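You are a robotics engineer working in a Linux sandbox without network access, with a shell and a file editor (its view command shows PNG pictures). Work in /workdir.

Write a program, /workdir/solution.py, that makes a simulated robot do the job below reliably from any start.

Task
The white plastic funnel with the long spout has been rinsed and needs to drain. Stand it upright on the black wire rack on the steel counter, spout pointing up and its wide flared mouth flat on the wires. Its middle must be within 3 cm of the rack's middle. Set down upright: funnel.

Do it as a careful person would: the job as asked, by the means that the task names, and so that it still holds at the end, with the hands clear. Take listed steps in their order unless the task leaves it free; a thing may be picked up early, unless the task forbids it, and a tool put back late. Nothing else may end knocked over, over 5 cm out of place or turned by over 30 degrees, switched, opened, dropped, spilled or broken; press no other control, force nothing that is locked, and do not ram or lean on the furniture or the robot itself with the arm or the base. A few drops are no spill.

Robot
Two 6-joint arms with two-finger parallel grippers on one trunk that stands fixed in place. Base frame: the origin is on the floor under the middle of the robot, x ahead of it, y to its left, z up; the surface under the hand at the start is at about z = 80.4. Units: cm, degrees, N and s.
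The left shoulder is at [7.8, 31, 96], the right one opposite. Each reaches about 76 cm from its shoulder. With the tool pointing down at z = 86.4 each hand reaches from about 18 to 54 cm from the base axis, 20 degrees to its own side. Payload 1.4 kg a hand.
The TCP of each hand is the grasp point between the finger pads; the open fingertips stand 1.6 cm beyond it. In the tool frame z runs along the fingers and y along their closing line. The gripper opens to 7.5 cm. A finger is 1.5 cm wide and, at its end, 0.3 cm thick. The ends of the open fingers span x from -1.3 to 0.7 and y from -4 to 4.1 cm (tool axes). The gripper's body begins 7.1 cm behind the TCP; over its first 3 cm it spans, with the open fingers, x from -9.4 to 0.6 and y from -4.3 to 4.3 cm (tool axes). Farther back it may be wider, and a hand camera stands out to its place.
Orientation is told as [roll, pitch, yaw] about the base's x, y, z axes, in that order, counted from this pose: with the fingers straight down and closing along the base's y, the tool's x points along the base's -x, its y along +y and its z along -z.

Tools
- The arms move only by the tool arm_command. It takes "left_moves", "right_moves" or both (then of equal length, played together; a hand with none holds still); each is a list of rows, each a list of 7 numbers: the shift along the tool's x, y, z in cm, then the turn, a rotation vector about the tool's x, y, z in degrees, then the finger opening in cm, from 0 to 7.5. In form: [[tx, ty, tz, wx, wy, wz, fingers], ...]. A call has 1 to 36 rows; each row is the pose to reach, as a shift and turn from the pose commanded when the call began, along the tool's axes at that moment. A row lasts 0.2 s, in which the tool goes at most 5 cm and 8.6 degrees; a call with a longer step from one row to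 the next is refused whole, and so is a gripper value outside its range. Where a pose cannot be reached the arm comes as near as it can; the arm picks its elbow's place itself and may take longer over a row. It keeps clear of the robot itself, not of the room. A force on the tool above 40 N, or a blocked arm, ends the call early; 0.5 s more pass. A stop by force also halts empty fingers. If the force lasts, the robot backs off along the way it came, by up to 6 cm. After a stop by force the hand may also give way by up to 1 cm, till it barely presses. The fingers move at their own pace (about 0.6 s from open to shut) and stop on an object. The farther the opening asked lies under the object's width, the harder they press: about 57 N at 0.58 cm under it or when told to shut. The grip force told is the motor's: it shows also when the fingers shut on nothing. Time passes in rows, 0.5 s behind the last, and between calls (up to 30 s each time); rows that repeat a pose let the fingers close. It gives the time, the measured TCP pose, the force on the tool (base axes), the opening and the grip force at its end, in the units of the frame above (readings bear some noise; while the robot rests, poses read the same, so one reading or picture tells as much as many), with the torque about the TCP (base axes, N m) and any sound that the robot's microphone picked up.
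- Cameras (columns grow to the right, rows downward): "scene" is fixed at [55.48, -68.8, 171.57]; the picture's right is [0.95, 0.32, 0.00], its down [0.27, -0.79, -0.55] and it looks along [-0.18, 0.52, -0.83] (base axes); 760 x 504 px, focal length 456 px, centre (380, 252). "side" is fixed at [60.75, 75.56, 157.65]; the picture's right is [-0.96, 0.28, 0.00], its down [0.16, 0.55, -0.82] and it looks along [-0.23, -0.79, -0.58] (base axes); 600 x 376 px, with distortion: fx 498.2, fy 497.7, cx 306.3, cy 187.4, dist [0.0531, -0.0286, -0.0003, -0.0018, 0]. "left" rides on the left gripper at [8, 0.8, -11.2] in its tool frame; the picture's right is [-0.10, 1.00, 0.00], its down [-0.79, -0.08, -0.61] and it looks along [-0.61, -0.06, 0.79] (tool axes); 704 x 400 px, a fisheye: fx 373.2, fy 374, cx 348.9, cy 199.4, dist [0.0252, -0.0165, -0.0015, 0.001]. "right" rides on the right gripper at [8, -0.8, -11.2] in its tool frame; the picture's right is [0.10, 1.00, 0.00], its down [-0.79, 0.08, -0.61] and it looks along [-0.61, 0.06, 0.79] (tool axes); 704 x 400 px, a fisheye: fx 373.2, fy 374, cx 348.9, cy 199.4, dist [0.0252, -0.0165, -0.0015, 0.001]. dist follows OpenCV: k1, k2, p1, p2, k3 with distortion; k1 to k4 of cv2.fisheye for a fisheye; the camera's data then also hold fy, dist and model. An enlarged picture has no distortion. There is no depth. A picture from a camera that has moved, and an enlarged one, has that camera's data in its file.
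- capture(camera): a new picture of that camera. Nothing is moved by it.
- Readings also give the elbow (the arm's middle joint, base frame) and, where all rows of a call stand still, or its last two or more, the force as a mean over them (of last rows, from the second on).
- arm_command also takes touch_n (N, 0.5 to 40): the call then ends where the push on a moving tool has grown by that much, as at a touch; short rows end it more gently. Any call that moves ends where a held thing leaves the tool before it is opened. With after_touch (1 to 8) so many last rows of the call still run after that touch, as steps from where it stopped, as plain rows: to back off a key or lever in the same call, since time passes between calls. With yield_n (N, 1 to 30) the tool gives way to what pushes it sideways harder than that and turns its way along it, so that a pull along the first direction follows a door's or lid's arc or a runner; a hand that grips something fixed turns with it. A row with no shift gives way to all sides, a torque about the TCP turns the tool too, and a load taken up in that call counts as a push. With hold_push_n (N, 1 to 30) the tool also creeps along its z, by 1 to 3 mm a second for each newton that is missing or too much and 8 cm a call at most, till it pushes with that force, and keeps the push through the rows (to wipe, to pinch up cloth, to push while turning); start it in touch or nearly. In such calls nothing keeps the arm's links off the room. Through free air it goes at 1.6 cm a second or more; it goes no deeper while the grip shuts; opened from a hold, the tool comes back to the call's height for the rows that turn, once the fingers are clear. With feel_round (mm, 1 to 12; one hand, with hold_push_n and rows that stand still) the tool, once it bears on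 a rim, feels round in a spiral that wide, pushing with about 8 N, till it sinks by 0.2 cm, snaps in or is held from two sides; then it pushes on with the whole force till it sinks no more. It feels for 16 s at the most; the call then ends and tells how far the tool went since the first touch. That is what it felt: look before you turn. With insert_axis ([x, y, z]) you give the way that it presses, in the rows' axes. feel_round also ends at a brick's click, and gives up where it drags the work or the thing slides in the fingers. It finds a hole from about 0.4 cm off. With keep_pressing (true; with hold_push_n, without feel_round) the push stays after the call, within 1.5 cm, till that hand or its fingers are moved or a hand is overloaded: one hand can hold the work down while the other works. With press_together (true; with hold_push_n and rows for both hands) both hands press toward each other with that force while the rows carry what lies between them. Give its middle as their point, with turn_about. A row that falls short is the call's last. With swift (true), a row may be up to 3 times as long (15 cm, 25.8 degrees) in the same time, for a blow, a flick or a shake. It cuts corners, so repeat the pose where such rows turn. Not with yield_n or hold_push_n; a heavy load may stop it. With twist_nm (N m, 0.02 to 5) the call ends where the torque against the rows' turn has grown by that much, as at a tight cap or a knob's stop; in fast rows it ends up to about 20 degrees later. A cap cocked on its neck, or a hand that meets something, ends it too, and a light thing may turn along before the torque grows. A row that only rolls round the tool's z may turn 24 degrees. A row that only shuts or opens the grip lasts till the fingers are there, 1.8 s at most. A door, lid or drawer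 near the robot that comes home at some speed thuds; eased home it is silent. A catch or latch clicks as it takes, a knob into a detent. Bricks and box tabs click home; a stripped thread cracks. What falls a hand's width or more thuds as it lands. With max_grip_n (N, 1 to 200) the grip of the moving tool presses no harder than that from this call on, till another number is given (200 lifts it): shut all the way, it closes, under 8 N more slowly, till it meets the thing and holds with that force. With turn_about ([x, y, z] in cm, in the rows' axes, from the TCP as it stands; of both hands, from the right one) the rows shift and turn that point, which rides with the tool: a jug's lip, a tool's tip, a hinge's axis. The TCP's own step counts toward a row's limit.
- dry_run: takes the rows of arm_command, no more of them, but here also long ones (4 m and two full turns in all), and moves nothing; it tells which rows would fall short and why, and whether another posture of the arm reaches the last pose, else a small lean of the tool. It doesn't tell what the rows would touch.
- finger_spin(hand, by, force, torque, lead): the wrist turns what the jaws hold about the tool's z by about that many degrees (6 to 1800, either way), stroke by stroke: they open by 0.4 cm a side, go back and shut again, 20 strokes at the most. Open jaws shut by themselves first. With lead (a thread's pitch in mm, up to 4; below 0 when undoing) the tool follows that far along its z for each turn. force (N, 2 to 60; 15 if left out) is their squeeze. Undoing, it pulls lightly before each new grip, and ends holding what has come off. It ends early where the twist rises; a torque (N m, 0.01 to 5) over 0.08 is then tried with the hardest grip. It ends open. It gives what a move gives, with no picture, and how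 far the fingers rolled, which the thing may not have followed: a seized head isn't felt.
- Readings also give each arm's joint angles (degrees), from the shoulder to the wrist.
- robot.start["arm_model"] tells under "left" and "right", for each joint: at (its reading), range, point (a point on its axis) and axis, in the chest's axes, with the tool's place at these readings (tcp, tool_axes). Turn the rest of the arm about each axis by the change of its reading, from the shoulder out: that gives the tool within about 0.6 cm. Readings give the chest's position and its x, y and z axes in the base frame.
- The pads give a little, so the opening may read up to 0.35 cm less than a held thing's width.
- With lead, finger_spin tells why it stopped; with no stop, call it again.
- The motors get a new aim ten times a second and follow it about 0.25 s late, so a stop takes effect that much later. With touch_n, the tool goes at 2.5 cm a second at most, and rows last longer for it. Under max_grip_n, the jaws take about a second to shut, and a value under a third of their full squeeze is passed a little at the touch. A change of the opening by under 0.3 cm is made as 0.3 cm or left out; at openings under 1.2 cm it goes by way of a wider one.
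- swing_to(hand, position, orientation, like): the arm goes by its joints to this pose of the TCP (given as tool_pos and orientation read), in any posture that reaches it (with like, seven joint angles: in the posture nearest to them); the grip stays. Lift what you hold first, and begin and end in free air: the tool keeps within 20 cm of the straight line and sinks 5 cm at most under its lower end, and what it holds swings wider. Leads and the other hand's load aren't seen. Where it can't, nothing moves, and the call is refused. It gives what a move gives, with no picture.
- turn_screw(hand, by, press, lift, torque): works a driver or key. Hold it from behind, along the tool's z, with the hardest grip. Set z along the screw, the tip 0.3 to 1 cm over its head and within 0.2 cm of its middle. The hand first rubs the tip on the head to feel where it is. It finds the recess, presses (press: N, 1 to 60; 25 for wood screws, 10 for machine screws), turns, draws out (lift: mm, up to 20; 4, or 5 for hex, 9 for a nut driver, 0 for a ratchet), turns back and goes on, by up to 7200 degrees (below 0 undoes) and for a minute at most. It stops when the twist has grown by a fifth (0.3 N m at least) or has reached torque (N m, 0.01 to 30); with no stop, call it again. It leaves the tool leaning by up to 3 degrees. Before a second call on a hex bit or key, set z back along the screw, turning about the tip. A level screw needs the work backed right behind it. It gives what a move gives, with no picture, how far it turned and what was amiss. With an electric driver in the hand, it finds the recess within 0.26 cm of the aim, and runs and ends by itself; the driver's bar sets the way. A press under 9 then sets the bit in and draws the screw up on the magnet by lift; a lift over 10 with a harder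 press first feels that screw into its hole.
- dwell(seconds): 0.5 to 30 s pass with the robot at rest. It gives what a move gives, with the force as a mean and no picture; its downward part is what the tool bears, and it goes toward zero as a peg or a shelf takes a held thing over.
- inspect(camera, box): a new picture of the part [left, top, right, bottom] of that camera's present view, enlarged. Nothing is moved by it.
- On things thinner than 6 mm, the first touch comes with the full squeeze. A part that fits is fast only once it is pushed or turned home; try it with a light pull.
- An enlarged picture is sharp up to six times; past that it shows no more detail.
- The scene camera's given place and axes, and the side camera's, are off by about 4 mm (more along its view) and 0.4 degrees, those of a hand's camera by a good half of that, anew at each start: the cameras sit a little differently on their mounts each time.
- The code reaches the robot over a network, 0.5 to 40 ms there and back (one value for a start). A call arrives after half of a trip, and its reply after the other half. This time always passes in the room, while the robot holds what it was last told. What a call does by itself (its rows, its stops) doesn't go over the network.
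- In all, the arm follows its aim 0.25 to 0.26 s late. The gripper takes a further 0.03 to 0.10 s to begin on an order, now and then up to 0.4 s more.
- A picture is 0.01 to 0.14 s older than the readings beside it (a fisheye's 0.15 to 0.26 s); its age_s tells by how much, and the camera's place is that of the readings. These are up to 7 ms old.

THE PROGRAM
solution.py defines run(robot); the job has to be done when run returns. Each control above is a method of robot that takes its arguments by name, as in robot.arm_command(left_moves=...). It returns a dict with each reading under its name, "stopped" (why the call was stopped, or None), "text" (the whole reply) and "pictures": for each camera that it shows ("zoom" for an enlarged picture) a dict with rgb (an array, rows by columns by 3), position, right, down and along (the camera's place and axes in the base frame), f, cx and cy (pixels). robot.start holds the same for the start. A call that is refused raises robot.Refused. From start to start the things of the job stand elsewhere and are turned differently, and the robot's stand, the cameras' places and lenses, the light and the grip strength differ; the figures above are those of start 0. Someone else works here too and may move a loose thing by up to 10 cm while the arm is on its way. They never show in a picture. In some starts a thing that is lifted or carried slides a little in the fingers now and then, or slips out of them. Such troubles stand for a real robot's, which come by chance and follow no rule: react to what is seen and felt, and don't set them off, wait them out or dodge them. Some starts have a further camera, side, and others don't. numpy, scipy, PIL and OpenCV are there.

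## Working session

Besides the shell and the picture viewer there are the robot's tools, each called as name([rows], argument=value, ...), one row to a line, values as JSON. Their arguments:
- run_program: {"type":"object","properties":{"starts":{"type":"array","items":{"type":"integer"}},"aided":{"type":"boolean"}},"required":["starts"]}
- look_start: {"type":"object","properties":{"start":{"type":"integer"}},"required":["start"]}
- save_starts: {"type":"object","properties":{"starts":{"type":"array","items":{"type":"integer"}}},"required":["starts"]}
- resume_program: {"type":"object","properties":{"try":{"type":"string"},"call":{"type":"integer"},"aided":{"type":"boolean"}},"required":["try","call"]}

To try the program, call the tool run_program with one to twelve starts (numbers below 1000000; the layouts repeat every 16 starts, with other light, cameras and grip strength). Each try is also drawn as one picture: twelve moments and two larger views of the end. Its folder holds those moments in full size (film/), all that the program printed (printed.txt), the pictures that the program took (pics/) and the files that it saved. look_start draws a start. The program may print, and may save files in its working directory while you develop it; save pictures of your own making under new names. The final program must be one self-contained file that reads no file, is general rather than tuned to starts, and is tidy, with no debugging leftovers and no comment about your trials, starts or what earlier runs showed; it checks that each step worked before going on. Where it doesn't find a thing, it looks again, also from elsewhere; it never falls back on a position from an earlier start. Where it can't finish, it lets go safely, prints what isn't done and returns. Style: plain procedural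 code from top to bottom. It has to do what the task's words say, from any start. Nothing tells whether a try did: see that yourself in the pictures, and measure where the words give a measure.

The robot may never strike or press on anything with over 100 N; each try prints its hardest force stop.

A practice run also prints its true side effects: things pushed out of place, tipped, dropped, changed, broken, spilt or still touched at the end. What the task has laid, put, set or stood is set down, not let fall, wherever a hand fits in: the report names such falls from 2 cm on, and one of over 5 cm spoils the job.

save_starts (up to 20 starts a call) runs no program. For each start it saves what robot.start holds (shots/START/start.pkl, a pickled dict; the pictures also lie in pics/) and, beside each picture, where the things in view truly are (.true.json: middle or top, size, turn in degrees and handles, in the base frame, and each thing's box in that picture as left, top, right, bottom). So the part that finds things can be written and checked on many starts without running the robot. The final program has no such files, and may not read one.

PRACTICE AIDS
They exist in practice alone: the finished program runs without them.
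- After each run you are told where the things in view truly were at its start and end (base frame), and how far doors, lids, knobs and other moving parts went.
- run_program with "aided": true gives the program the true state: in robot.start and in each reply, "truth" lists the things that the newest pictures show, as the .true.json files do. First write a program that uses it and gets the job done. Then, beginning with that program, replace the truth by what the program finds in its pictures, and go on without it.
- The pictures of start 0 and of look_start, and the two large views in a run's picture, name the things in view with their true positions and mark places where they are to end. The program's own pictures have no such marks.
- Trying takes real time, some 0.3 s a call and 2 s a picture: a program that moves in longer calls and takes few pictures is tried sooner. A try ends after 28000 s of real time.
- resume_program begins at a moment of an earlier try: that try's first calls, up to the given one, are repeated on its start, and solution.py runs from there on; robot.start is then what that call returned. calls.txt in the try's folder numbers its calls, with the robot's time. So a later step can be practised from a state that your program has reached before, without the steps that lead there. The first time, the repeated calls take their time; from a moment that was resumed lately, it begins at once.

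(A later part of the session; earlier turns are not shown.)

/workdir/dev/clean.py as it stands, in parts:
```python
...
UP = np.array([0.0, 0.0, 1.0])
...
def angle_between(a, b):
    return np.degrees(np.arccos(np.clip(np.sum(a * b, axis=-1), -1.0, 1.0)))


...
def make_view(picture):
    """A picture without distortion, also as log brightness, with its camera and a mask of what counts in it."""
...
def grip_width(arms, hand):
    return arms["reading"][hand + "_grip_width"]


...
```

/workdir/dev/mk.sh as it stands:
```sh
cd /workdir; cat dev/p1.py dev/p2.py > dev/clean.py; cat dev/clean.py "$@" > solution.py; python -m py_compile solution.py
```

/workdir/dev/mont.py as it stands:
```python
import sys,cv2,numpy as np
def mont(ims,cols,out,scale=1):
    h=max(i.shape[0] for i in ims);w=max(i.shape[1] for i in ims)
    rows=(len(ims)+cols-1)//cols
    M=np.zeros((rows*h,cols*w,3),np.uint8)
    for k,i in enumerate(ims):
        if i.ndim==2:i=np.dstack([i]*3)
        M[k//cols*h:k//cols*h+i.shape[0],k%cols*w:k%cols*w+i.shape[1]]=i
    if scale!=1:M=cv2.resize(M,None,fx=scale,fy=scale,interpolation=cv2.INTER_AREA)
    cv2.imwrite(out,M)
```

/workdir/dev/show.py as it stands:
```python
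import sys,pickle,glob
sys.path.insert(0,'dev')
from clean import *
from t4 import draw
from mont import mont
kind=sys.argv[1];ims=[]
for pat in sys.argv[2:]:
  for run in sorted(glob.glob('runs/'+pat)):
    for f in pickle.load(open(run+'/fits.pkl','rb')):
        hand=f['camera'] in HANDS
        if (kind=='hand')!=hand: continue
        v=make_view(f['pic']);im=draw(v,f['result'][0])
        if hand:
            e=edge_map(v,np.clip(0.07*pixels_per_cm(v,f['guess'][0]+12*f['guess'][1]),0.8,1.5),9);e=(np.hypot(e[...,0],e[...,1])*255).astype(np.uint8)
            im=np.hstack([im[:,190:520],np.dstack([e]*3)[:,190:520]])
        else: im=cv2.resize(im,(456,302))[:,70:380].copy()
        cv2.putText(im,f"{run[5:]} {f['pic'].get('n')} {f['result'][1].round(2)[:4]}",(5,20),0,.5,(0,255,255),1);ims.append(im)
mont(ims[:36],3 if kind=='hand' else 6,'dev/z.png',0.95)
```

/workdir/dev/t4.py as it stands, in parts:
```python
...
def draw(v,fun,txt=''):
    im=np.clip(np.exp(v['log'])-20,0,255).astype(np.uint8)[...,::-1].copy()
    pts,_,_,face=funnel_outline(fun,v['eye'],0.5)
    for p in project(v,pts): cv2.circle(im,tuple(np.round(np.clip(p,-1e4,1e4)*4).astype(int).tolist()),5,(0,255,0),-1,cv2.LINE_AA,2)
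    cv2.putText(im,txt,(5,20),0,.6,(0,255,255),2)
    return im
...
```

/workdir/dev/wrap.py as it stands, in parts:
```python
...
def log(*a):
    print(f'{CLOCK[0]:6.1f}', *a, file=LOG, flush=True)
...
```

```bash
cd /workdir; for s in 47 48 54; do echo == $s; grep -v -e TEXT -e 'rack [0-9]* err' runs/014_start$s/log.txt | cut -c1-170; done
```

```text
== 47
   7.8    fit 7 zoom moved [ 0.38 -0.97 -1.28] lean 1 err [-0.12 -0.42 -1.28] tilt 1/0 [0.77 0.97 0.69 0.92 0.69] 0.82
   7.8    fit 8 zoom moved [-0.07 -0.14  0.73] lean 8 err [-20.63 -80.66   0.76] tilt 8/0 [0.04 0.68 0.86 0.53 0.53] 0.46
   7.8 SURVEY foot [62.01 27.31 81.5 ] axis [-0.   -0.01  1.  ] rack [ 69.73 -13.82  82.2  164.95] bowl [61.51 28.31] off 41.85 true 42.28
   7.8 PLAN ('left', array([10.5, 22. ]), array([-6., 43.,  6., 22., 13., -4.]))
  16.6    fit 11 left moved [-0.91  0.81  0.36] lean 4 err [-1.06 -0.17  0.37] tilt 3/0 [0.06 0.75 0.97 0.77 0.75] 0.73
  19.3    fit 13 left moved [1.16 0.53 0.44] lean 1 err [0.14 0.39 0.8 ] tilt 1/0 [0.06 0.75 0.97 0.83 0.75] 0.75
  23.7 PICK_UP True at [62.8  28.29 93.07] lag [-0.09 -0.19  0.38] w 3.56 true [62. 28. 90.] 0
  23.7    place (array([58.47, -7.32, 82.2 ]), 'off 13.0')
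  27.4       carry True [ 62.79  28.33 102.93] w 3.59 [61.9 28.  99.8] 3
  28.5       carry True [ 62.84  28.33 105.15] w 3.59 [ 61.9  28.  102. ] 3
  31.0       carry True [ 64.08  16.82 106.72] w 3.59 [ 63.3  17.  103.6] 2
  34.1       carry True [63.06  4.7  97.87] w 3.59 [62.5  5.2 94.7] 2
  36.6       carry True [59.86 -6.55 97.13] w 3.59 [59.5 -5.9 93.8] 2
  36.6 CARRY True at [59.86 -6.55 97.13] lag [-0.17  0.42 -0.18] w 3.59 true [59.5 -5.9 93.8] 2
  36.6    fit 23 zoom moved [ 0.92  1.01 -1.59] lean 2 err [-0.24 -0.34 -1.31] tilt 2/2 [ 0.76  0.43  0.48 -0.13 -0.13] 0.64
  36.6    place (array([58.47, -7.3 , 82.2 ]), 'off 13.0')
  41.0       step -0.7 z 94.92 lag 0.33 foot 83.1 tilt 1
  41.9       step -0.7 z 94.19 lag 0.30 foot 82.3 tilt 1
  42.9       step -0.7 z 94.19 lag 1.00 foot 82.3 tilt 1
  43.8       step 0.7 z 94.24 lag 0.35 foot 82.3 tilt 1
  43.8 SET_DOWN None at [59.24 -7.85 94.24] lag [0.11 0.11 0.35] w 3.59 true [59.  -7.3 90.8] 1
  54.4 LET_GO None at [ 10.3   54.48 107.86] lag [0.04 0.29 0.01] w 7.48 true [59.1 -7.3 90.7] 0
  54.4    fit 35 zoom moved [ 0.28 -0.21 -0.04] lean 1 err [-0.35  0.13 -0.74] tilt 1/0 [0.88 0.97 0.87 0.92 0.87] 0.90
  54.4    fit 36 zoom moved [-0.15  1.27 -0.77] lean 5 err [-8.01 39.88 -1.46] tilt 5/0 [0.28 0.04 0.86 0.09 0.04] 0.25
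  54.4 SURVEY foot [58.87 -8.35 82.2 ] axis [ 0.01 -0.01  1.  ] rack [ 69.72 -13.78  82.2  164.89] bowl [61.51 28.31] off 12.14 true 12.63
  54.4 PLAN ('right', array([10.5, 16. ]), array([22., 43.,  5., 16.,  1.,  1.]))
  62.6    fit 39 right moved [-1.52  1.04 -1.64] lean 9 err [-2.78  7.14 -1.6 ] tilt 9/0 [0.   0.32 0.94 0.27 0.27] 0.38
  62.6 PICK_UP False at [ 51.31 -11.53  95.47] lag [0.   0.11 0.39] w 7.5 true [ 60.7 -14.4  90.7] 0
  73.1 LET_GO None at [ 10.25 -54.19 107.94] lag [-0.01 -0.    0.09] w 7.5 true [ 60.7 -14.4  90.7] 0
  73.1    fit 46 zoom moved [-0.14  0.38  0.04] lean 1 err [-0.37  0.3  -0.66] tilt 1/0 [0.88 0.97 0.93 0.92 0.92] 0.92
  73.1    fit 47 zoom moved [-0.17  1.5  -0.35] lean 5 err [-9.58 47.28 -1.04] tilt 5/0 [0.24 0.02 0.85 0.12 0.02] 0.24
  73.1 SURVEY foot [ 60.48 -15.56  82.2 ] axis [ 0.01 -0.01  1.  ] rack [ 69.73 -13.81  82.2  164.92] bowl [61.51 28.31] off 9.42 true 9.44
  73.1 PLAN ('right', array([10.5, 16. ]), array([15., 42.,  5., 16.,  0.,  0.]))
  80.9    fit 50 right moved [0.59 0.96 0.26] lean 1 err [ 0.43 -0.22  0.26] tilt 1/0 [0.09 0.7  0.96 0.73 0.7 ] 0.70
  84.0    fit 52 right moved [-0.08  0.23  0.02] lean 2 err [0.45 0.05 0.27] tilt 2/0 [0.32 0.95 0.98 0.91 0.91] 0.87
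  88.5 PICK_UP True at [ 61.65 -14.3   93.12] lag [-0.01 -0.14  0.4 ] w 3.63 true [ 60.9 -14.6  90.8] 0
  88.5    place (array([ 69.73, -13.81,  82.2 ]), 'off 0.0')
  90.8       carry True [ 61.29 -14.44  94.45] w 3.63 [ 60.4 -14.7  92. ] 3
  91.9       carry True [ 61.4  -14.35  96.88] w 3.63 [ 60.5 -14.6  94.4] 3
  94.2       carry True [ 70.6  -12.2   98.72] w 3.08 [ 69.5 -12.2  90.8] 0
  94.2 CARRY True at [ 70.6  -12.2   98.72] lag [-0.24  0.15  0.5 ] w 3.08 true [ 69.5 -12.2  90.8] 0
  94.2    fit 60 zoom moved [-0.4   0.88 -0.74] lean 1 err [-0.16 -0.8  -1.87] tilt 1/0 [0.83 0.41 0.29 0.19 0.19] 0.72
  94.2    place (array([ 69.73, -13.8 ,  82.2 ]), 'off 0.0')
  98.1       step -0.7 z 99.31 lag 0.29 foot 82.8 tilt 1
  99.0       step -0.7 z 98.81 lag 0.49 foot 82.3 tilt 1
  99.9       step -0.7 z 98.76 lag 1.14 foot 82.3 tilt 1
 100.8       step 0.7 z 98.79 lag 0.47 foot 82.3 tilt 1
 100.8 SET_DOWN None at [ 71.15 -13.17  98.79] lag [-0.09  0.12  0.47] w 3.08 true [ 70.2 -13.1  90.8] 1
 111.0 LET_GO None at [ 10.24 -54.18 107.98] lag [-0.02  0.01  0.13] w 7.46 true [ 70.2 -13.   90.7] 0
 111.0    fit 72 zoom moved [-0.14  0.22  0.  ] lean 1 err [-0.37  0.25 -0.7 ] tilt 1/0 [0.85 0.97 0.8  0.89 0.8 ] 0.86
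 111.0    fit 73 zoom moved [-0.15  1.05 -1.13] lean 3 err [-19.16  45.63  -1.82] tilt 3/0 [0.32 0.02 0.82 0.1  0.02] 0.25
 111.0 SURVEY foot [ 70.11 -14.09  82.2 ] axis [ 0.01 -0.01  1.  ] rack [ 69.72 -13.78  82.2  164.93] bowl [61.51 28.31] off 0.50 true 0.51
== 48
  10.0    fit 7 zoom moved [ 0.18  0.5  -0.6 ] lean 0 err [ 0.69 -0.52 -0.6 ] tilt 0/0 [0.67 0.89 1.   0.93 0.89] 0.85
  10.0    fit 8 zoom moved [-0.06 -1.59 -0.52] lean 13 err [-20.47  19.2   -0.43] tilt 13/0 [0.08 0.6  0.97 0.15 0.15] 0.32
  10.0 SURVEY foot [47.68 17.24 81.5 ] axis [-0.    0.01  1.  ] rack [ 47.67 -27.08  82.2   72.65] bowl [47.18 16.74] off 44.31 true 44.40
  10.0 PLAN ('right', array([10.5, 30. ]), array([49., 51.,  8., 30., -0., -0.]))
  19.0    fit 11 right moved [-0.77  1.21  1.59] lean 5 err [0.22 0.45 1.6 ] tilt 6/0 [0.39 0.95 0.75 0.67 0.67] 0.72
  22.0    fit 13 right moved [0.2  0.48 0.24] lean 5 err [0.47 0.76 1.85] tilt 5/0 [0.27 0.98 0.99 0.98 0.98] 0.91
  26.2 PICK_UP True at [47.59 19.2  93.71] lag [ 0.1  -0.14  0.54] w 3.59 true [47.1 17.9 90. ] 2
  26.2    place (array([ 47.67, -27.08,  82.2 ]), 'off 0.0')
  29.6       carry True [ 47.24  18.78 104.91] w 3.6 [ 46.6  17.6 101.2] 2
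  30.5       carry True [ 47.09  18.63 104.95] w 3.6 [ 46.4  17.5 101.2] 2
  33.2       carry True [ 52.02   6.61 105.48] w 3.6 [ 51.   6. 102.] 3
  36.3       carry True [53.31 -6.02 98.41] w 3.6 [52.3 -6.4 95.2] 3
  38.6       carry True [ 51.97 -16.87  98.28] w 3.6 [ 51.  -16.9  95.2] 3
  40.8       carry True [ 48.79 -25.41  98.38] w 3.6 [ 48.  -25.1  95.4] 3
  40.8 CARRY True at [ 48.79 -25.41  98.38] lag [-0.18  0.11 -0.54] w 3.6 true [ 48.  -25.1  95.4] 3
  40.8    fit 24 zoom moved [1.08 0.66 0.08] lean 5 err [ 0.68 -0.99 -0.65] tilt 5/3 [0.78 0.29 0.06 0.32 0.06] 0.67
  40.8    place (array([ 47.65, -27.12,  82.2 ]), 'off 0.0')
  43.4       carry True [ 48.78 -25.42  98.37] w 3.6 [ 47.9 -25.2  95.4] 3
  44.3       carry True [ 48.78 -25.43  98.37] w 3.6 [ 47.9 -25.2  95.4] 3
  45.8       carry True [ 47.73 -26.35  97.36] w 3.6 [ 47.  -26.5  94.3] 2
  45.8 CARRY True at [ 47.73 -26.35  97.36] lag [-0.13 -0.16 -0.71] w 3.6 true [ 47.  -26.5  94.3] 2
  45.8    fit 30 zoom moved [ 0.31 -2.42 -0.24] lean 12 err [ 0.86 -2.33 -0.41] tilt 12/2 [0.73 0.17 0.55 0.31 0.17] 0.65
  45.8    place (array([ 47.66, -27.08,  82.2 ]), 'off 0.0')
  52.9       step -0.7 z 94.84 lag 0.19 foot 83.1 tilt 14
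  53.8       step -0.7 z 94.80 lag 0.85 foot 83.1 tilt 14
  54.7       step 0.7 z 94.84 lag 0.19 foot 83.1 tilt 14
  54.7 SET_DOWN None at [ 47.88 -23.66  94.84] lag [0.32 0.06 0.19] w 3.6 true [ 47.5 -24.4  91.6] 14
  65.3 LET_GO None at [ 10.26 -54.41 107.95] lag [-0.   -0.22  0.1 ] w 7.5 true [ 43.2 -25.7  90.7] 0
  65.3    fit 41 zoom moved [-0.04 -0.12  0.01] lean 1 err [ 0.77 -0.47 -0.69] tilt 1/0 [0.84 0.91 0.99 0.94 0.91] 0.91
  65.3    fit 42 zoom moved [-0.04 -1.78 -0.82] lean 8 err [-16.66  63.88  -1.49] tilt 8/0 [0.13 0.64 0.94 0.1  0.1 ] 0.32
  65.3 SURVEY foot [ 43.94 -26.45  82.2 ] axis [-0.    0.02  1.  ] rack [ 47.66 -27.08  82.2   72.67] bowl [47.68 16.74] off 3.78 true 3.77
  65.3 PLAN ('right', array([10.5, 30. ]), array([ 6., 26.,  9., 30., -1., -0.]))
  72.2    fit 45 right moved [-0.6   0.28  1.14] lean 5 err [ 0.11 -0.64  1.15] tilt 6/0 [0.22 0.7  0.99 0.9  0.7 ] 0.77
  74.8    fit 47 right moved [-0.47  0.27 -0.21] lean 5 err [-0.37 -0.5   0.95] tilt 6/0 [0.32 0.99 1.   0.98 0.98] 0.92
  78.5 PICK_UP True at [ 43.32 -26.    93.71] lag [-0.3  -0.16 -0.19] w 3.71 true [ 43.3 -25.9  90.8] 1
  78.5    place (array([ 47.66, -27.08,  82.2 ]), 'off 0.0')
  80.7       carry True [ 43.21 -25.99  96.56] w 3.72 [ 43.1 -25.9  93.6] 1
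  81.6       carry True [ 43.25 -26.05  97.31] w 3.72 [ 43.1 -25.9  94.3] 1
  83.3       carry True [ 47.19 -26.6   98.15] w 3.72 [ 47.1 -26.3  95.3] 2
  83.3 CARRY True at [ 47.19 -26.6   98.15] lag [-0.17  0.05  0.04] w 3.72 true [ 47.1 -26.3  95.3] 2
  83.3    fit 55 zoom moved [-0.36 -0.3  -1.44] lean 6 err [ 0.38 -0.76 -1.59] tilt 6/2 [0.76 0.38 0.01 0.26 0.01] 0.65
  83.3    place (array([ 47.66, -27.08,  82.2 ]), 'off 0.0')
  88.3       step -0.7 z 95.60 lag 0.15 foot 84.1 tilt 4
  89.2       step -0.7 z 94.70 lag -0.05 foot 83.3 tilt 4
  90.1       step -0.7 z 94.06 lag 0.01 foot 82.6 tilt 4
  91.0       step -0.7 z 93.91 lag 0.56 foot 82.5 tilt 3
  91.9       step -0.7 z 93.87 lag 1.22 foot 82.4 tilt 3
  92.8       step 0.7 z 93.91 lag 0.56 foot 82.4 tilt 3
  92.8 SET_DOWN None at [ 48.24 -26.23  93.91] lag [0.51 0.07 0.56] w 3.72 true [ 48.2 -26.4  90.9] 3
 101.7 LET_GO None at [ 10.3  -54.41 107.95] lag [ 0.04 -0.22  0.1 ] w 7.5 true [ 48.2 -26.7  90.7] 0
 101.7    fit 69 zoom moved [-0.06  0.01 -0.21] lean 1 err [ 0.74 -0.35 -0.91] tilt 1/0 [0.85 0.97 0.97 0.95 0.95] 0.93
 101.7    fit 70 zoom moved [-0.08 -0.86  0.09] lean 6 err [-21.65  64.19  -0.59] tilt 6/0 [0.14 0.52 0.96 0.15 0.15] 0.32
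 101.7 SURVEY foot [ 48.88 -27.4   82.2 ] axis [0.   0.02 1.  ] rack [ 47.67 -27.06  82.2   72.66] bowl [47.68 16.74] off 1.26 true 1.33
== 54
   9.2    fit 7 zoom moved [ 0.07  0.12 -0.2 ] lean 2 err [-0.5  -0.51 -0.2 ] tilt 2/0 [0.45 0.86 0.98 0.91 0.86] 0.77
   9.2    fit 8 zoom moved [-0.15 -1.02 -0.03] lean 4 err [-38.42  -0.53  -0.02] tilt 4/0 [0.19 0.3  0.96 0.13 0.13] 0.30
   9.2 SURVEY foot [66.71 12.64 81.5 ] axis [0.02 0.04 1.  ] rack [ 60.24 -30.82  82.2   85.66] bowl [66.71 12.64] off 43.95 true 44.29
   9.2 PLAN ('left', array([10.5, 16. ]), array([-15.,  49.,   5.,  17.,  -2.,  -2.]))
  17.6    fit 11 left moved [-2.03  2.43 -1.48] lean 9 err [-1.6   2.51 -1.46] tilt 8/0 [0.   0.87 0.97 0.44 0.44] 0.59
  20.4    fit 13 left moved [ 1.05  0.78 -0.12] lean 5 err [-0.65  3.46 -1.6 ] tilt 3/0 [0.11 0.9  0.9  0.32 0.32] 0.53
  20.4 PICK_UP False at [61.76 16.34 91.33] lag [-0.4  -0.13 -0.04] w 7.49 true [67. 13. 90.] 0
  31.5 LET_GO None at [ 10.2   54.18 107.77] lag [-0.06 -0.01 -0.08] w 7.49 true [67. 13. 90.] 0
  31.5    fit 20 zoom moved [ 0.04  0.07 -0.16] lean 2 err [-0.53 -0.56 -0.15] tilt 2/0 [0.44 0.86 0.98 0.91 0.86] 0.77
  31.5    fit 21 zoom moved [-0.28 -2.2   0.06] lean 11 err [-38.8   -1.88   0.12] tilt 11/0 [0.19 0.45 0.9  0.08 0.08] 0.29
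  31.5 SURVEY foot [66.71 12.62 81.5 ] axis [0.02 0.04 1.  ] rack [ 60.22 -30.83  82.2   85.66] bowl [66.71 12.64] off 43.93 true 44.29
  31.5 PLAN ('left', array([10.5, 16. ]), array([-15.,  49.,   5.,  17.,  -2.,  -2.]))
  40.2    fit 24 left moved [-1.46  2.34 -1.34] lean 9 err [-1.04  2.39 -1.32] tilt 8/0 [0.   0.92 0.93 0.46 0.46] 0.60
  43.1    fit 26 left moved [-0.45  1.21 -0.69] lean 5 err [-1.66  3.83 -2.02] tilt 3/0 [0.05 0.9  0.88 0.34 0.34] 0.53
  47.2 PICK_UP False at [65.77 16.32 90.42] lag [-0.23 -0.29  0.59] w 0.0 true [67.4 13.3 89.9] 7
  58.8 LET_GO None at [ 10.25  54.17 107.76] lag [-0.01 -0.02 -0.09] w 7.49 true [67.7 12.6 89.9] 10
  58.8    fit 35 zoom moved [-0.1  -0.17 -2.32] lean 14 err [ 3.32  3.58 -2.11] tilt 14/10 [0.17 0.7  0.91 0.57 0.57] 0.52
  58.8    fit 36 zoom moved [-0.14 -0.93 -1.59] lean 11 err [-39.1   42.62  -1.42] tilt 11/10 [0.05 0.82 0.97 0.13 0.13] 0.33
  58.8    fit 37 zoom moved [-0.31 -0.3   1.45] lean 3 err [-17.1  -47.27   1.22] tilt 58/10 [0.65 0.22 0.28 0.67 0.22] 0.47
  58.8    fit 38 zoom moved [ 0.67  0.88 -1.36] lean 9 err [ 0.13  0.15 -0.42] tilt 10/10 [0.44 0.89 0.87 0.91 0.87] 0.75
  58.8    fit 39 zoom moved [ 0.93  0.04 -0.58] lean 9 err [-15.65 -54.22  -1.09] tilt 53/10 [0.42 0.38 0.33 0.68 0.33] 0.45
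  58.8    fit 40 zoom moved [ 0.96 -1.09 -1.47] lean 1 err [-16.37  14.35  -1.64] tilt 60/10 [0.39 0.06 0.11 0.06 0.06] 0.17
  58.8    fit 41 zoom moved [ 0.71  0.75 -0.2 ] lean 12 err [-1.21 -1.41  0.73] tilt 9/10 [0.48 0.81 0.82 0.94 0.81] 0.74
  58.8    fit 42 zoom moved [1.56 1.61 0.02] lean 9 err [-1.46 -1.64  0.95] tilt 9/10 [0.5  0.8  0.8  0.92 0.8 ] 0.74
  58.8 SURVEY foot [67.02 13.9  81.67] axis [ 0.1  -0.14  0.99] rack [ 60.23 -30.82  82.2   85.66] bowl [66.71 12.64] off 45.24 true 44.01
  58.8 PLAN ('left', array([10.5, 10. ]), array([-14.,  50.,   5.,  18.,  -9.,   8.]))
 100.0    fit 45 left moved [ 2.47 -1.    0.17] lean 2 err [ 2.47 -0.91  0.32] tilt 10/10 [0.19 0.03 1.   0.66 0.03] 0.43
 103.0    fit 47 left moved [ 3.03 -1.08 -3.29] lean 4 err [ 3.16 -1.14 -3.17] tilt 7/10 [0.   0.62 0.99 0.29 0.29] 0.47
 106.8 PICK_UP True at [68.43 12.31 91.81] lag [0.03 0.21 0.46] w 3.69 true [67.7 12.8 89.9] 9
 106.8    place (array([ 55.23, -22.16,  82.2 ]), 'off 10.0')
 110.2       carry True [ 68.37  12.37 101.83] w 3.69 [67.5 12.8 99.8] 11
 111.4       carry True [ 68.48  12.32 104.24] w 3.69 [ 67.7  12.7 102.3] 11
 113.9       carry True [ 66.22  -0.2  106.17] w 3.12 [66.8 -0.7 97.8] 5
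 117.7       carry True [ 61.46 -12.56 103.74] w 3.12 [ 62.1 -13.6  95.3] 2
 120.4       carry True [ 55.43 -22.5  103.08] w 3.12 [ 56.1 -24.1  94.5] 3
 120.4 CARRY True at [ 55.43 -22.5  103.08] lag [-0.02  0.26 -0.02] w 3.12 true [ 56.1 -24.1  94.5] 3
 120.4    fit 57 zoom moved [ 0.99 -1.78 -0.18] lean 4 err [-0.   -0.02 -0.34] tilt 4/3 [0.87 0.93 0.39 0.68 0.39] 0.83
 120.4    place (array([ 55.22, -22.16,  82.2 ]), 'off 10.0')
 122.9       carry True [ 55.43 -22.49 103.  ] w 3.12 [ 56.1 -24.1  94.5] 3
 123.9       carry True [ 55.42 -22.5  102.99] w 3.12 [ 56.1 -24.1  94.5] 3
 125.0       carry True [ 54.37 -21.15 100.35] w 3.12 [ 55.1 -22.2  91.7] 2
 125.0 CARRY True at [ 54.37 -21.15 100.35] lag [ 0.1   0.07 -2.42] w 3.12 true [ 55.1 -22.2  91.7] 2
 125.0    fit 63 zoom moved [ 0.13 -0.01 -0.76] lean 2 err [ 0.14  0.07 -0.68] tilt 2/2 [0.89 0.88 0.31 0.71 0.31] 0.84
 125.0    place (array([ 55.21, -22.17,  82.2 ]), 'off 10.0')
 129.0       step -0.7 z 100.58 lag -1.86 foot 83.5 tilt 1
 129.9       step -0.7 z 100.46 lag -1.28 foot 83.4 tilt 1
 130.9       step -0.7 z 100.05 lag -0.99 foot 83.0 tilt 1
 131.8       step -0.7 z 99.70 lag -0.64 foot 82.7 tilt 2
 132.7       step -0.7 z 99.55 lag -0.09 foot 82.6 tilt 2
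 133.7       step -0.7 z 99.31 lag 0.37 foot 82.4 tilt 2
 134.6       step -0.7 z 99.31 lag 1.07 foot 82.5 tilt 3
 135.5       step 0.7 z 99.34 lag 0.40 foot 82.5 tilt 3
 135.5 SET_DOWN None at [ 53.96 -21.06  99.34] lag [0.07 0.06 0.4 ] w 3.12 true [ 55.2 -22.5  91. ] 3
 147.1 LET_GO None at [ 10.26  54.18 107.81] lag [-0.   -0.01 -0.04] w 7.49 true [ 55.5 -22.5  90.7] 0
 147.1    fit 79 zoom moved [0.23 0.17 0.07] lean 0 err [ 0.23  0.14 -0.63] tilt 0/0 [0.92 0.94 0.89 0.94 0.89] 0.92
 147.1    fit 80 zoom moved [ 0.19 -0.56 -0.59] lean 8 err [-27.22  33.94  -1.25] tilt 8/0 [0.26 0.28 0.95 0.13 0.13] 0.31
 147.1 SURVEY foot [ 55.58 -22.52  82.2 ] axis [0.   0.01 1.  ] rack [ 60.16 -30.85  82.2   85.7 ] bowl [67.21 13.14] off 9.50 true 9.64
 147.1 PLAN ('right', array([10.5, 22. ]), array([ 9., 37.,  7., 22., -0., -0.]))
 154.8    fit 83 right moved [-0.36 -0.13 -0.68] lean 3 err [-0.46 -0.14 -0.67] tilt 4/0 [0.   0.57 0.97 0.64 0.57] 0.61
 157.9    fit 85 right moved [0.96 0.08 0.29] lean 2 err [ 0.73  0.01 -0.38] tilt 2/0 [0.37 0.84 0.99 0.92 0.84] 0.85
 162.3 PICK_UP True at [ 56.82 -22.41  92.79] lag [-0.08  0.04  0.42] w 3.57 true [ 55.5 -22.5  90.7] 0
 162.3    place (array([ 60.16, -30.85,  82.2 ]), 'off 0.0')
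 164.8       carry True [ 56.5  -22.43  94.65] w 3.57 [ 55.1 -22.6  92.6] 2
 165.9       carry True [ 56.51 -22.41  96.24] w 3.57 [ 55.1 -22.6  94.2] 2
 168.2       carry True [ 61.3  -30.91  98.31] w 3.19 [ 61.1 -30.9  90.8] 1
 168.2 CARRY True at [ 61.3  -30.91  98.31] lag [-0.13  0.16  0.66] w 3.19 true [ 61.1 -30.9  90.8] 1
 168.2    fit 93 zoom moved [ 0.99  0.02 -0.91] lean 2 err [-0.01 -0.03 -0.07] tilt 2/1 [ 0.88  0.41  0.21 -0.12 -0.12] 0.72
 168.2    place (array([ 60.03, -30.89,  82.2 ]), 'off 0.0')
 172.4       step -0.7 z 98.38 lag 0.30 foot 82.4 tilt 2
 173.3       step -0.7 z 98.39 lag 1.01 foot 82.4 tilt 2
 174.3       step -0.7 z 98.40 lag 1.72 foot 82.5 tilt 3
 175.2       step 0.7 z 98.43 lag 1.05 foot 82.5 tilt 3
 175.2 SET_DOWN None at [ 60.68 -31.17  98.43] lag [0.4  0.05 1.05] w 3.19 true [ 60.7 -31.   91. ] 3
 184.6 LET_GO None at [ 10.29 -54.23 107.75] lag [ 0.03 -0.04 -0.1 ] w 7.49 true [ 60.9 -31.   90.7] 0
 184.6    fit 105 zoom moved [0.06 0.03 0.27] lean 0 err [ 0.15  0.01 -0.43] tilt 0/0 [0.92 0.86 0.9  0.94 0.86] 0.90
 184.6    fit 106 zoom moved [-0.18 -0.56 -1.47] lean 11 err [-32.33  86.09  -2.1 ] tilt 11/0 [0.06 0.82 0.97 0.1  0.1 ] 0.33
 184.6 SURVEY foot [ 61.19 -30.93  82.2 ] axis [0. 0. 1.] rack [ 60.27 -30.82  82.2   85.66] bowl [67.21 13.14] off 0.93 true 0.54
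```

```bash
cd /workdir; python dev/show.py hand 014_start54; cp dev/z.png dev/z2.png; cat > dev/show2.py <<'E'
import sys,pickle,glob
sys.path.insert(0,'dev')
from clean import *
from t4 import draw
from mont import mont
ims=[]
for pat in sys.argv[1:]:
  for run in sorted(glob.glob('runs/'+pat)):
    for f in pickle.load(open(run+'/fits.pkl','rb')):
        if f['args'][2][0]<0.6: continue
        v=make_view(f['pic']);im=draw(v,f['result'][0])
        im=cv2.resize(im,(570,378))[:,95:475].copy()
        cv2.putText(im,f"{run[5:]} {f['pic'].get('n')} {f['result'][1].round(2)[:4]}",(5,20),0,.5,(0,255,255),1)
        cv2.putText(im,f"tilt {angle_between(f['result'][0][1],UP):.0f}/{f['truth'][1]}",(5,40),0,.5,(0,255,255),1);ims.append(im)
mont(ims[:20],5,'dev/z.png',1)
E
python dev/show2.py '014*'
```

```text
(no output)
```

View /workdir/dev/z2.png

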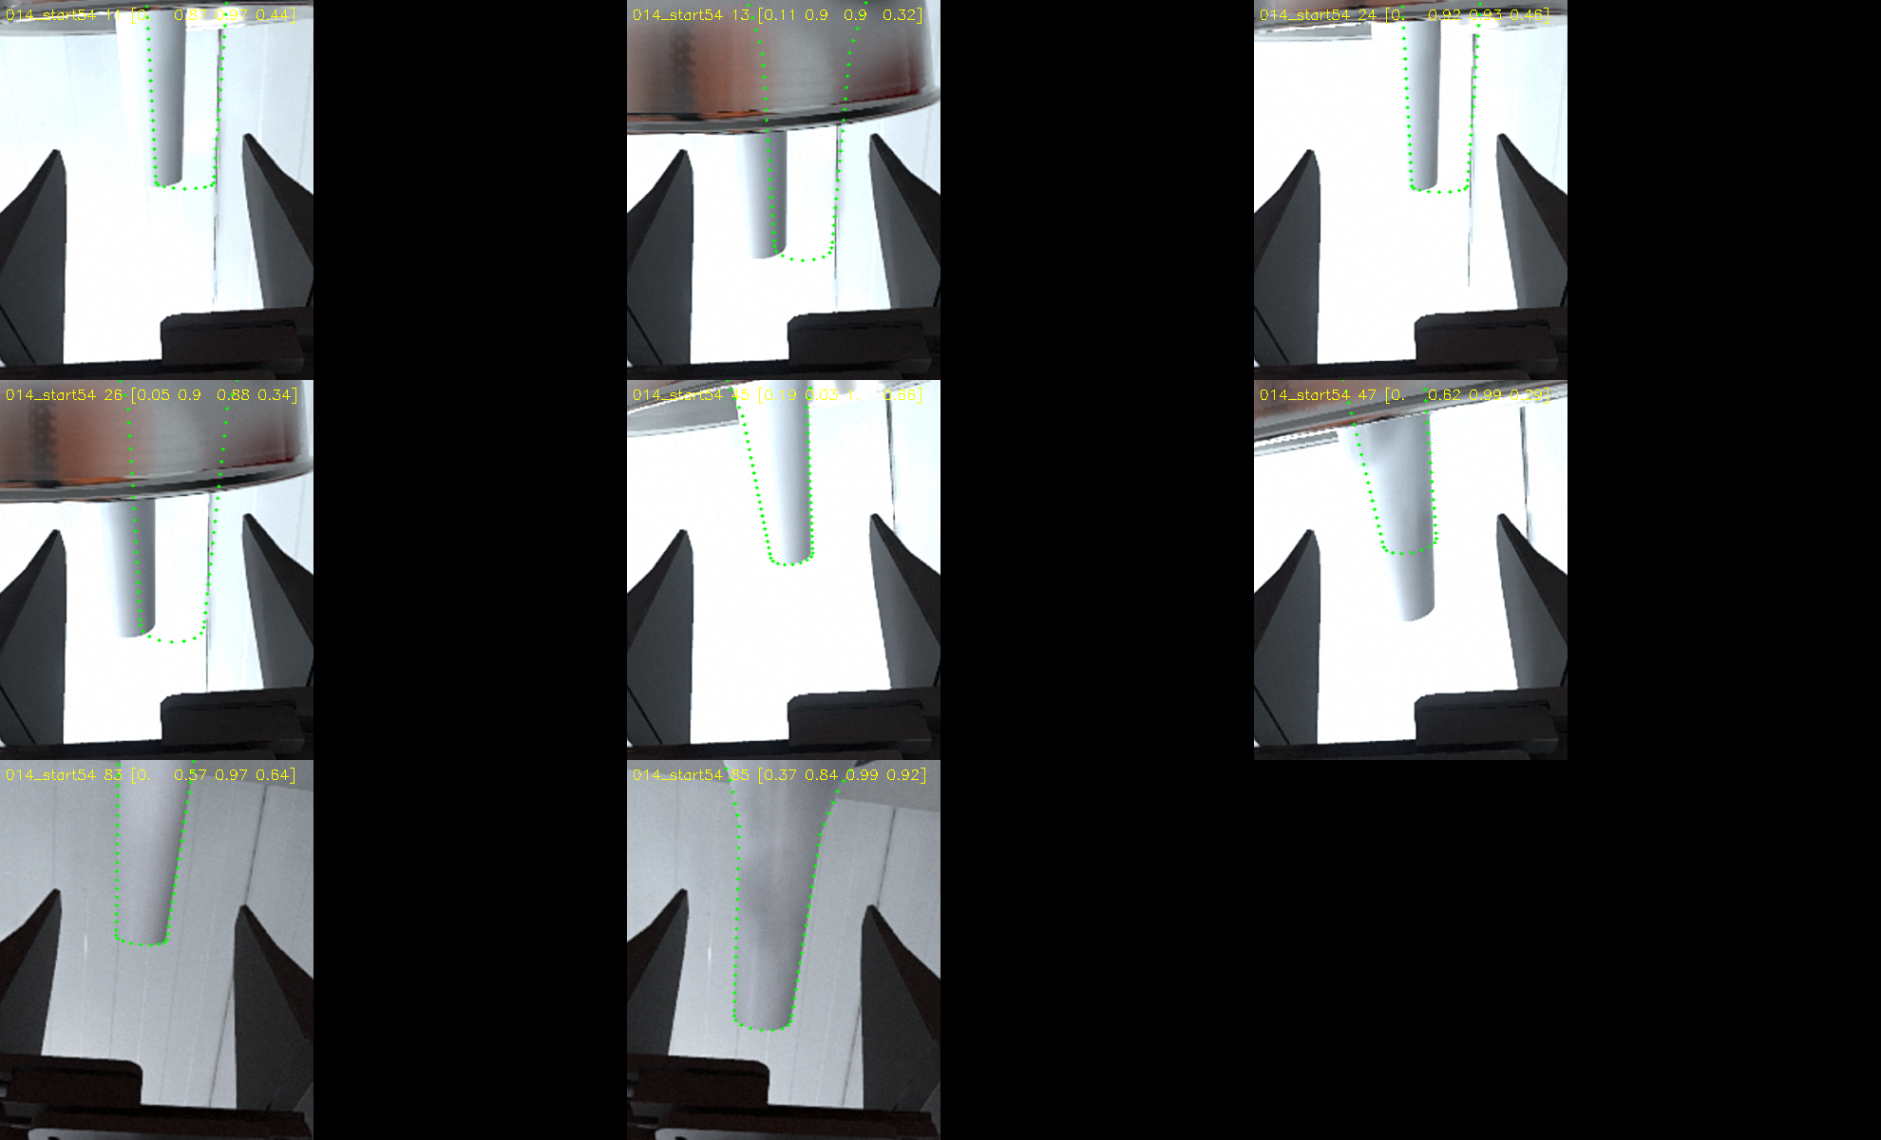

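View /workdir/dev/z.png

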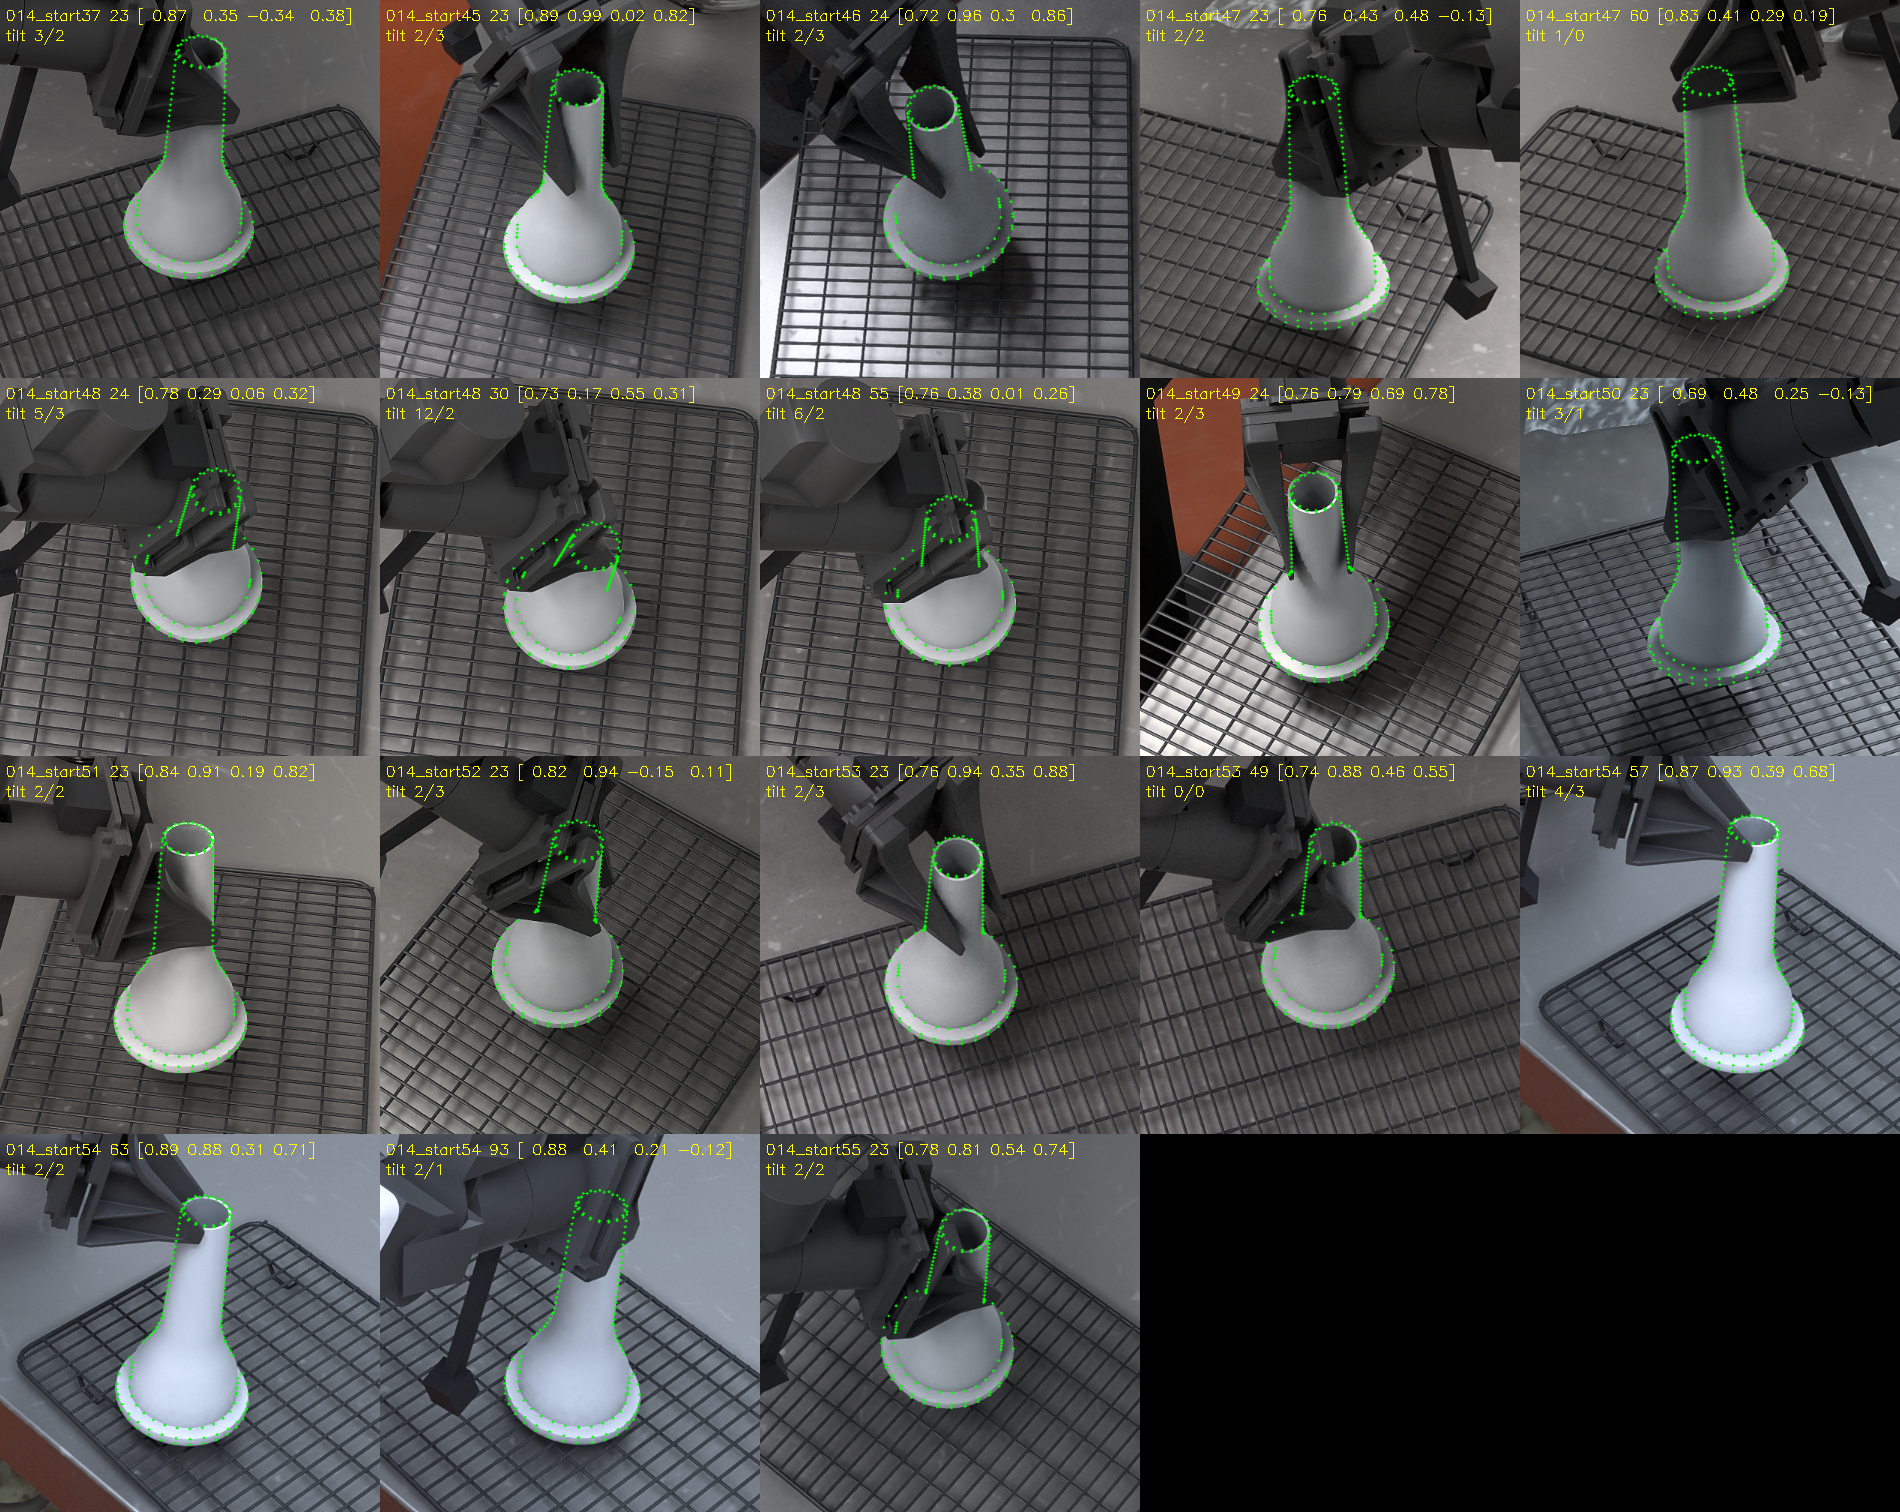

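```bash
cd /workdir; cat > dev/exp5.py <<'E'


GRIP_N = 15
_sf = set_fingers
def set_fingers(robot, arms, hand, opening):
    arms["opening"][hand] = opening
    if opening < 1:
        robot.inspect(camera=hand, box=[250, 0, 450, 250])
    arms["reading"] = robot.arm_command(**{hand + "_moves": [[0, 0, 0, 0, 0, 0, opening]] * 2}, max_grip_n=GRIP_N)
    log('grip', arms['reading'][hand + '_gripper_force'], grip_width(arms, hand))
E
sh dev/mk.sh dev/wrap.py dev/exp5.py
```

```text
(no output)
```

run_program(starts=[54,47,41,6], aided=true)

```text
start 54: the program ran to its end; ended at 177 s after 105 calls; force stops 0; side effects: none; picture: runs/015_start54/film.png
truly, at the start (base frame, cm): stuffing funnel middle [67.0, 13.0, 90.0], turned -90.0 degrees; cooling rack middle [60.4, -30.8, 81.3], turned 85.0 degrees
truly, at the end (base frame, cm): stuffing funnel middle [60.4, -31.1, 90.7], turned -106.0 degrees; cooling rack middle [60.4, -30.8, 81.3], turned 85.0 degrees
The spout isn't seen where it was; looking again.
The spout isn't seen where it was; looking again.
Done: the funnel stands on its mouth in the middle of the rack.

start 47: the program ran to its end; ended at 99 s after 63 calls; force stops 0; side effects: none; picture: runs/015_start47/film.png
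truly, at the start (base frame, cm): stuffing funnel middle [62.0, 28.0, 90.0], turned -90.0 degrees; cooling rack middle [70.1, -13.5, 81.3], turned 165.0 degrees
truly, at the end (base frame, cm): stuffing funnel middle [70.5, -13.4, 90.7], turned -139.0 degrees; cooling rack middle [70.1, -13.5, 81.3], turned 165.0 degrees
Done: the funnel stands on its mouth in the middle of the rack.

start 41: the program ran to its end; ended at 91 s after 56 calls; force stops 0; side effects: none; picture: runs/015_start41/film.png
truly, at the start (base frame, cm): stuffing funnel middle [52.0, 28.0, 90.0], turned -90.0 degrees; cooling rack middle [56.1, -10.1, 81.3], turned 150.0 degrees; steel mixing bowl middle [52.0, 28.0, 84.9], turned -90.0 degrees
truly, at the end (base frame, cm): stuffing funnel middle [56.0, -11.3, 90.7], turned -129.0 degrees; cooling rack middle [56.1, -10.1, 81.3], turned 150.0 degrees; plastic sheet middle [43.5, -57.5, 79.4], its own corners [[30.1, -41.0, 74.5], [32.9, -70.9, 71.5], [63.1, -73.3, 82.0], [65.9, -43.4, 81.1]], 64% lying open
The funnel has slipped out of the fingers; looking for it.
Done: the funnel stands on its mouth in the middle of the rack.

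start 6: the program ran to its end; ended at 236 s after 126 calls; force stops 0; side effects: steel bowl was pushed out of place; picture: runs/015_start6/film.png
truly, at the start (base frame, cm): stuffing funnel middle [67.0, 13.0, 90.0], turned -90.0 degrees; cooling rack middle [60.4, -30.8, 81.3], turned 85.0 degrees; steel mixing bowl middle [67.0, 13.0, 84.9], turned -90.0 degrees
truly, at the end (base frame, cm): stuffing funnel middle [60.5, -30.8, 90.7], turned -14.0 degrees; cooling rack middle [60.4, -30.8, 81.3], turned 85.0 degrees
The funnel has slipped out of the fingers; looking for it.
The spout isn't seen where it was; looking again.
The funnel has slipped out of the fingers; looking for it.
Done: the funnel stands on its mouth in the middle of the rack.
```

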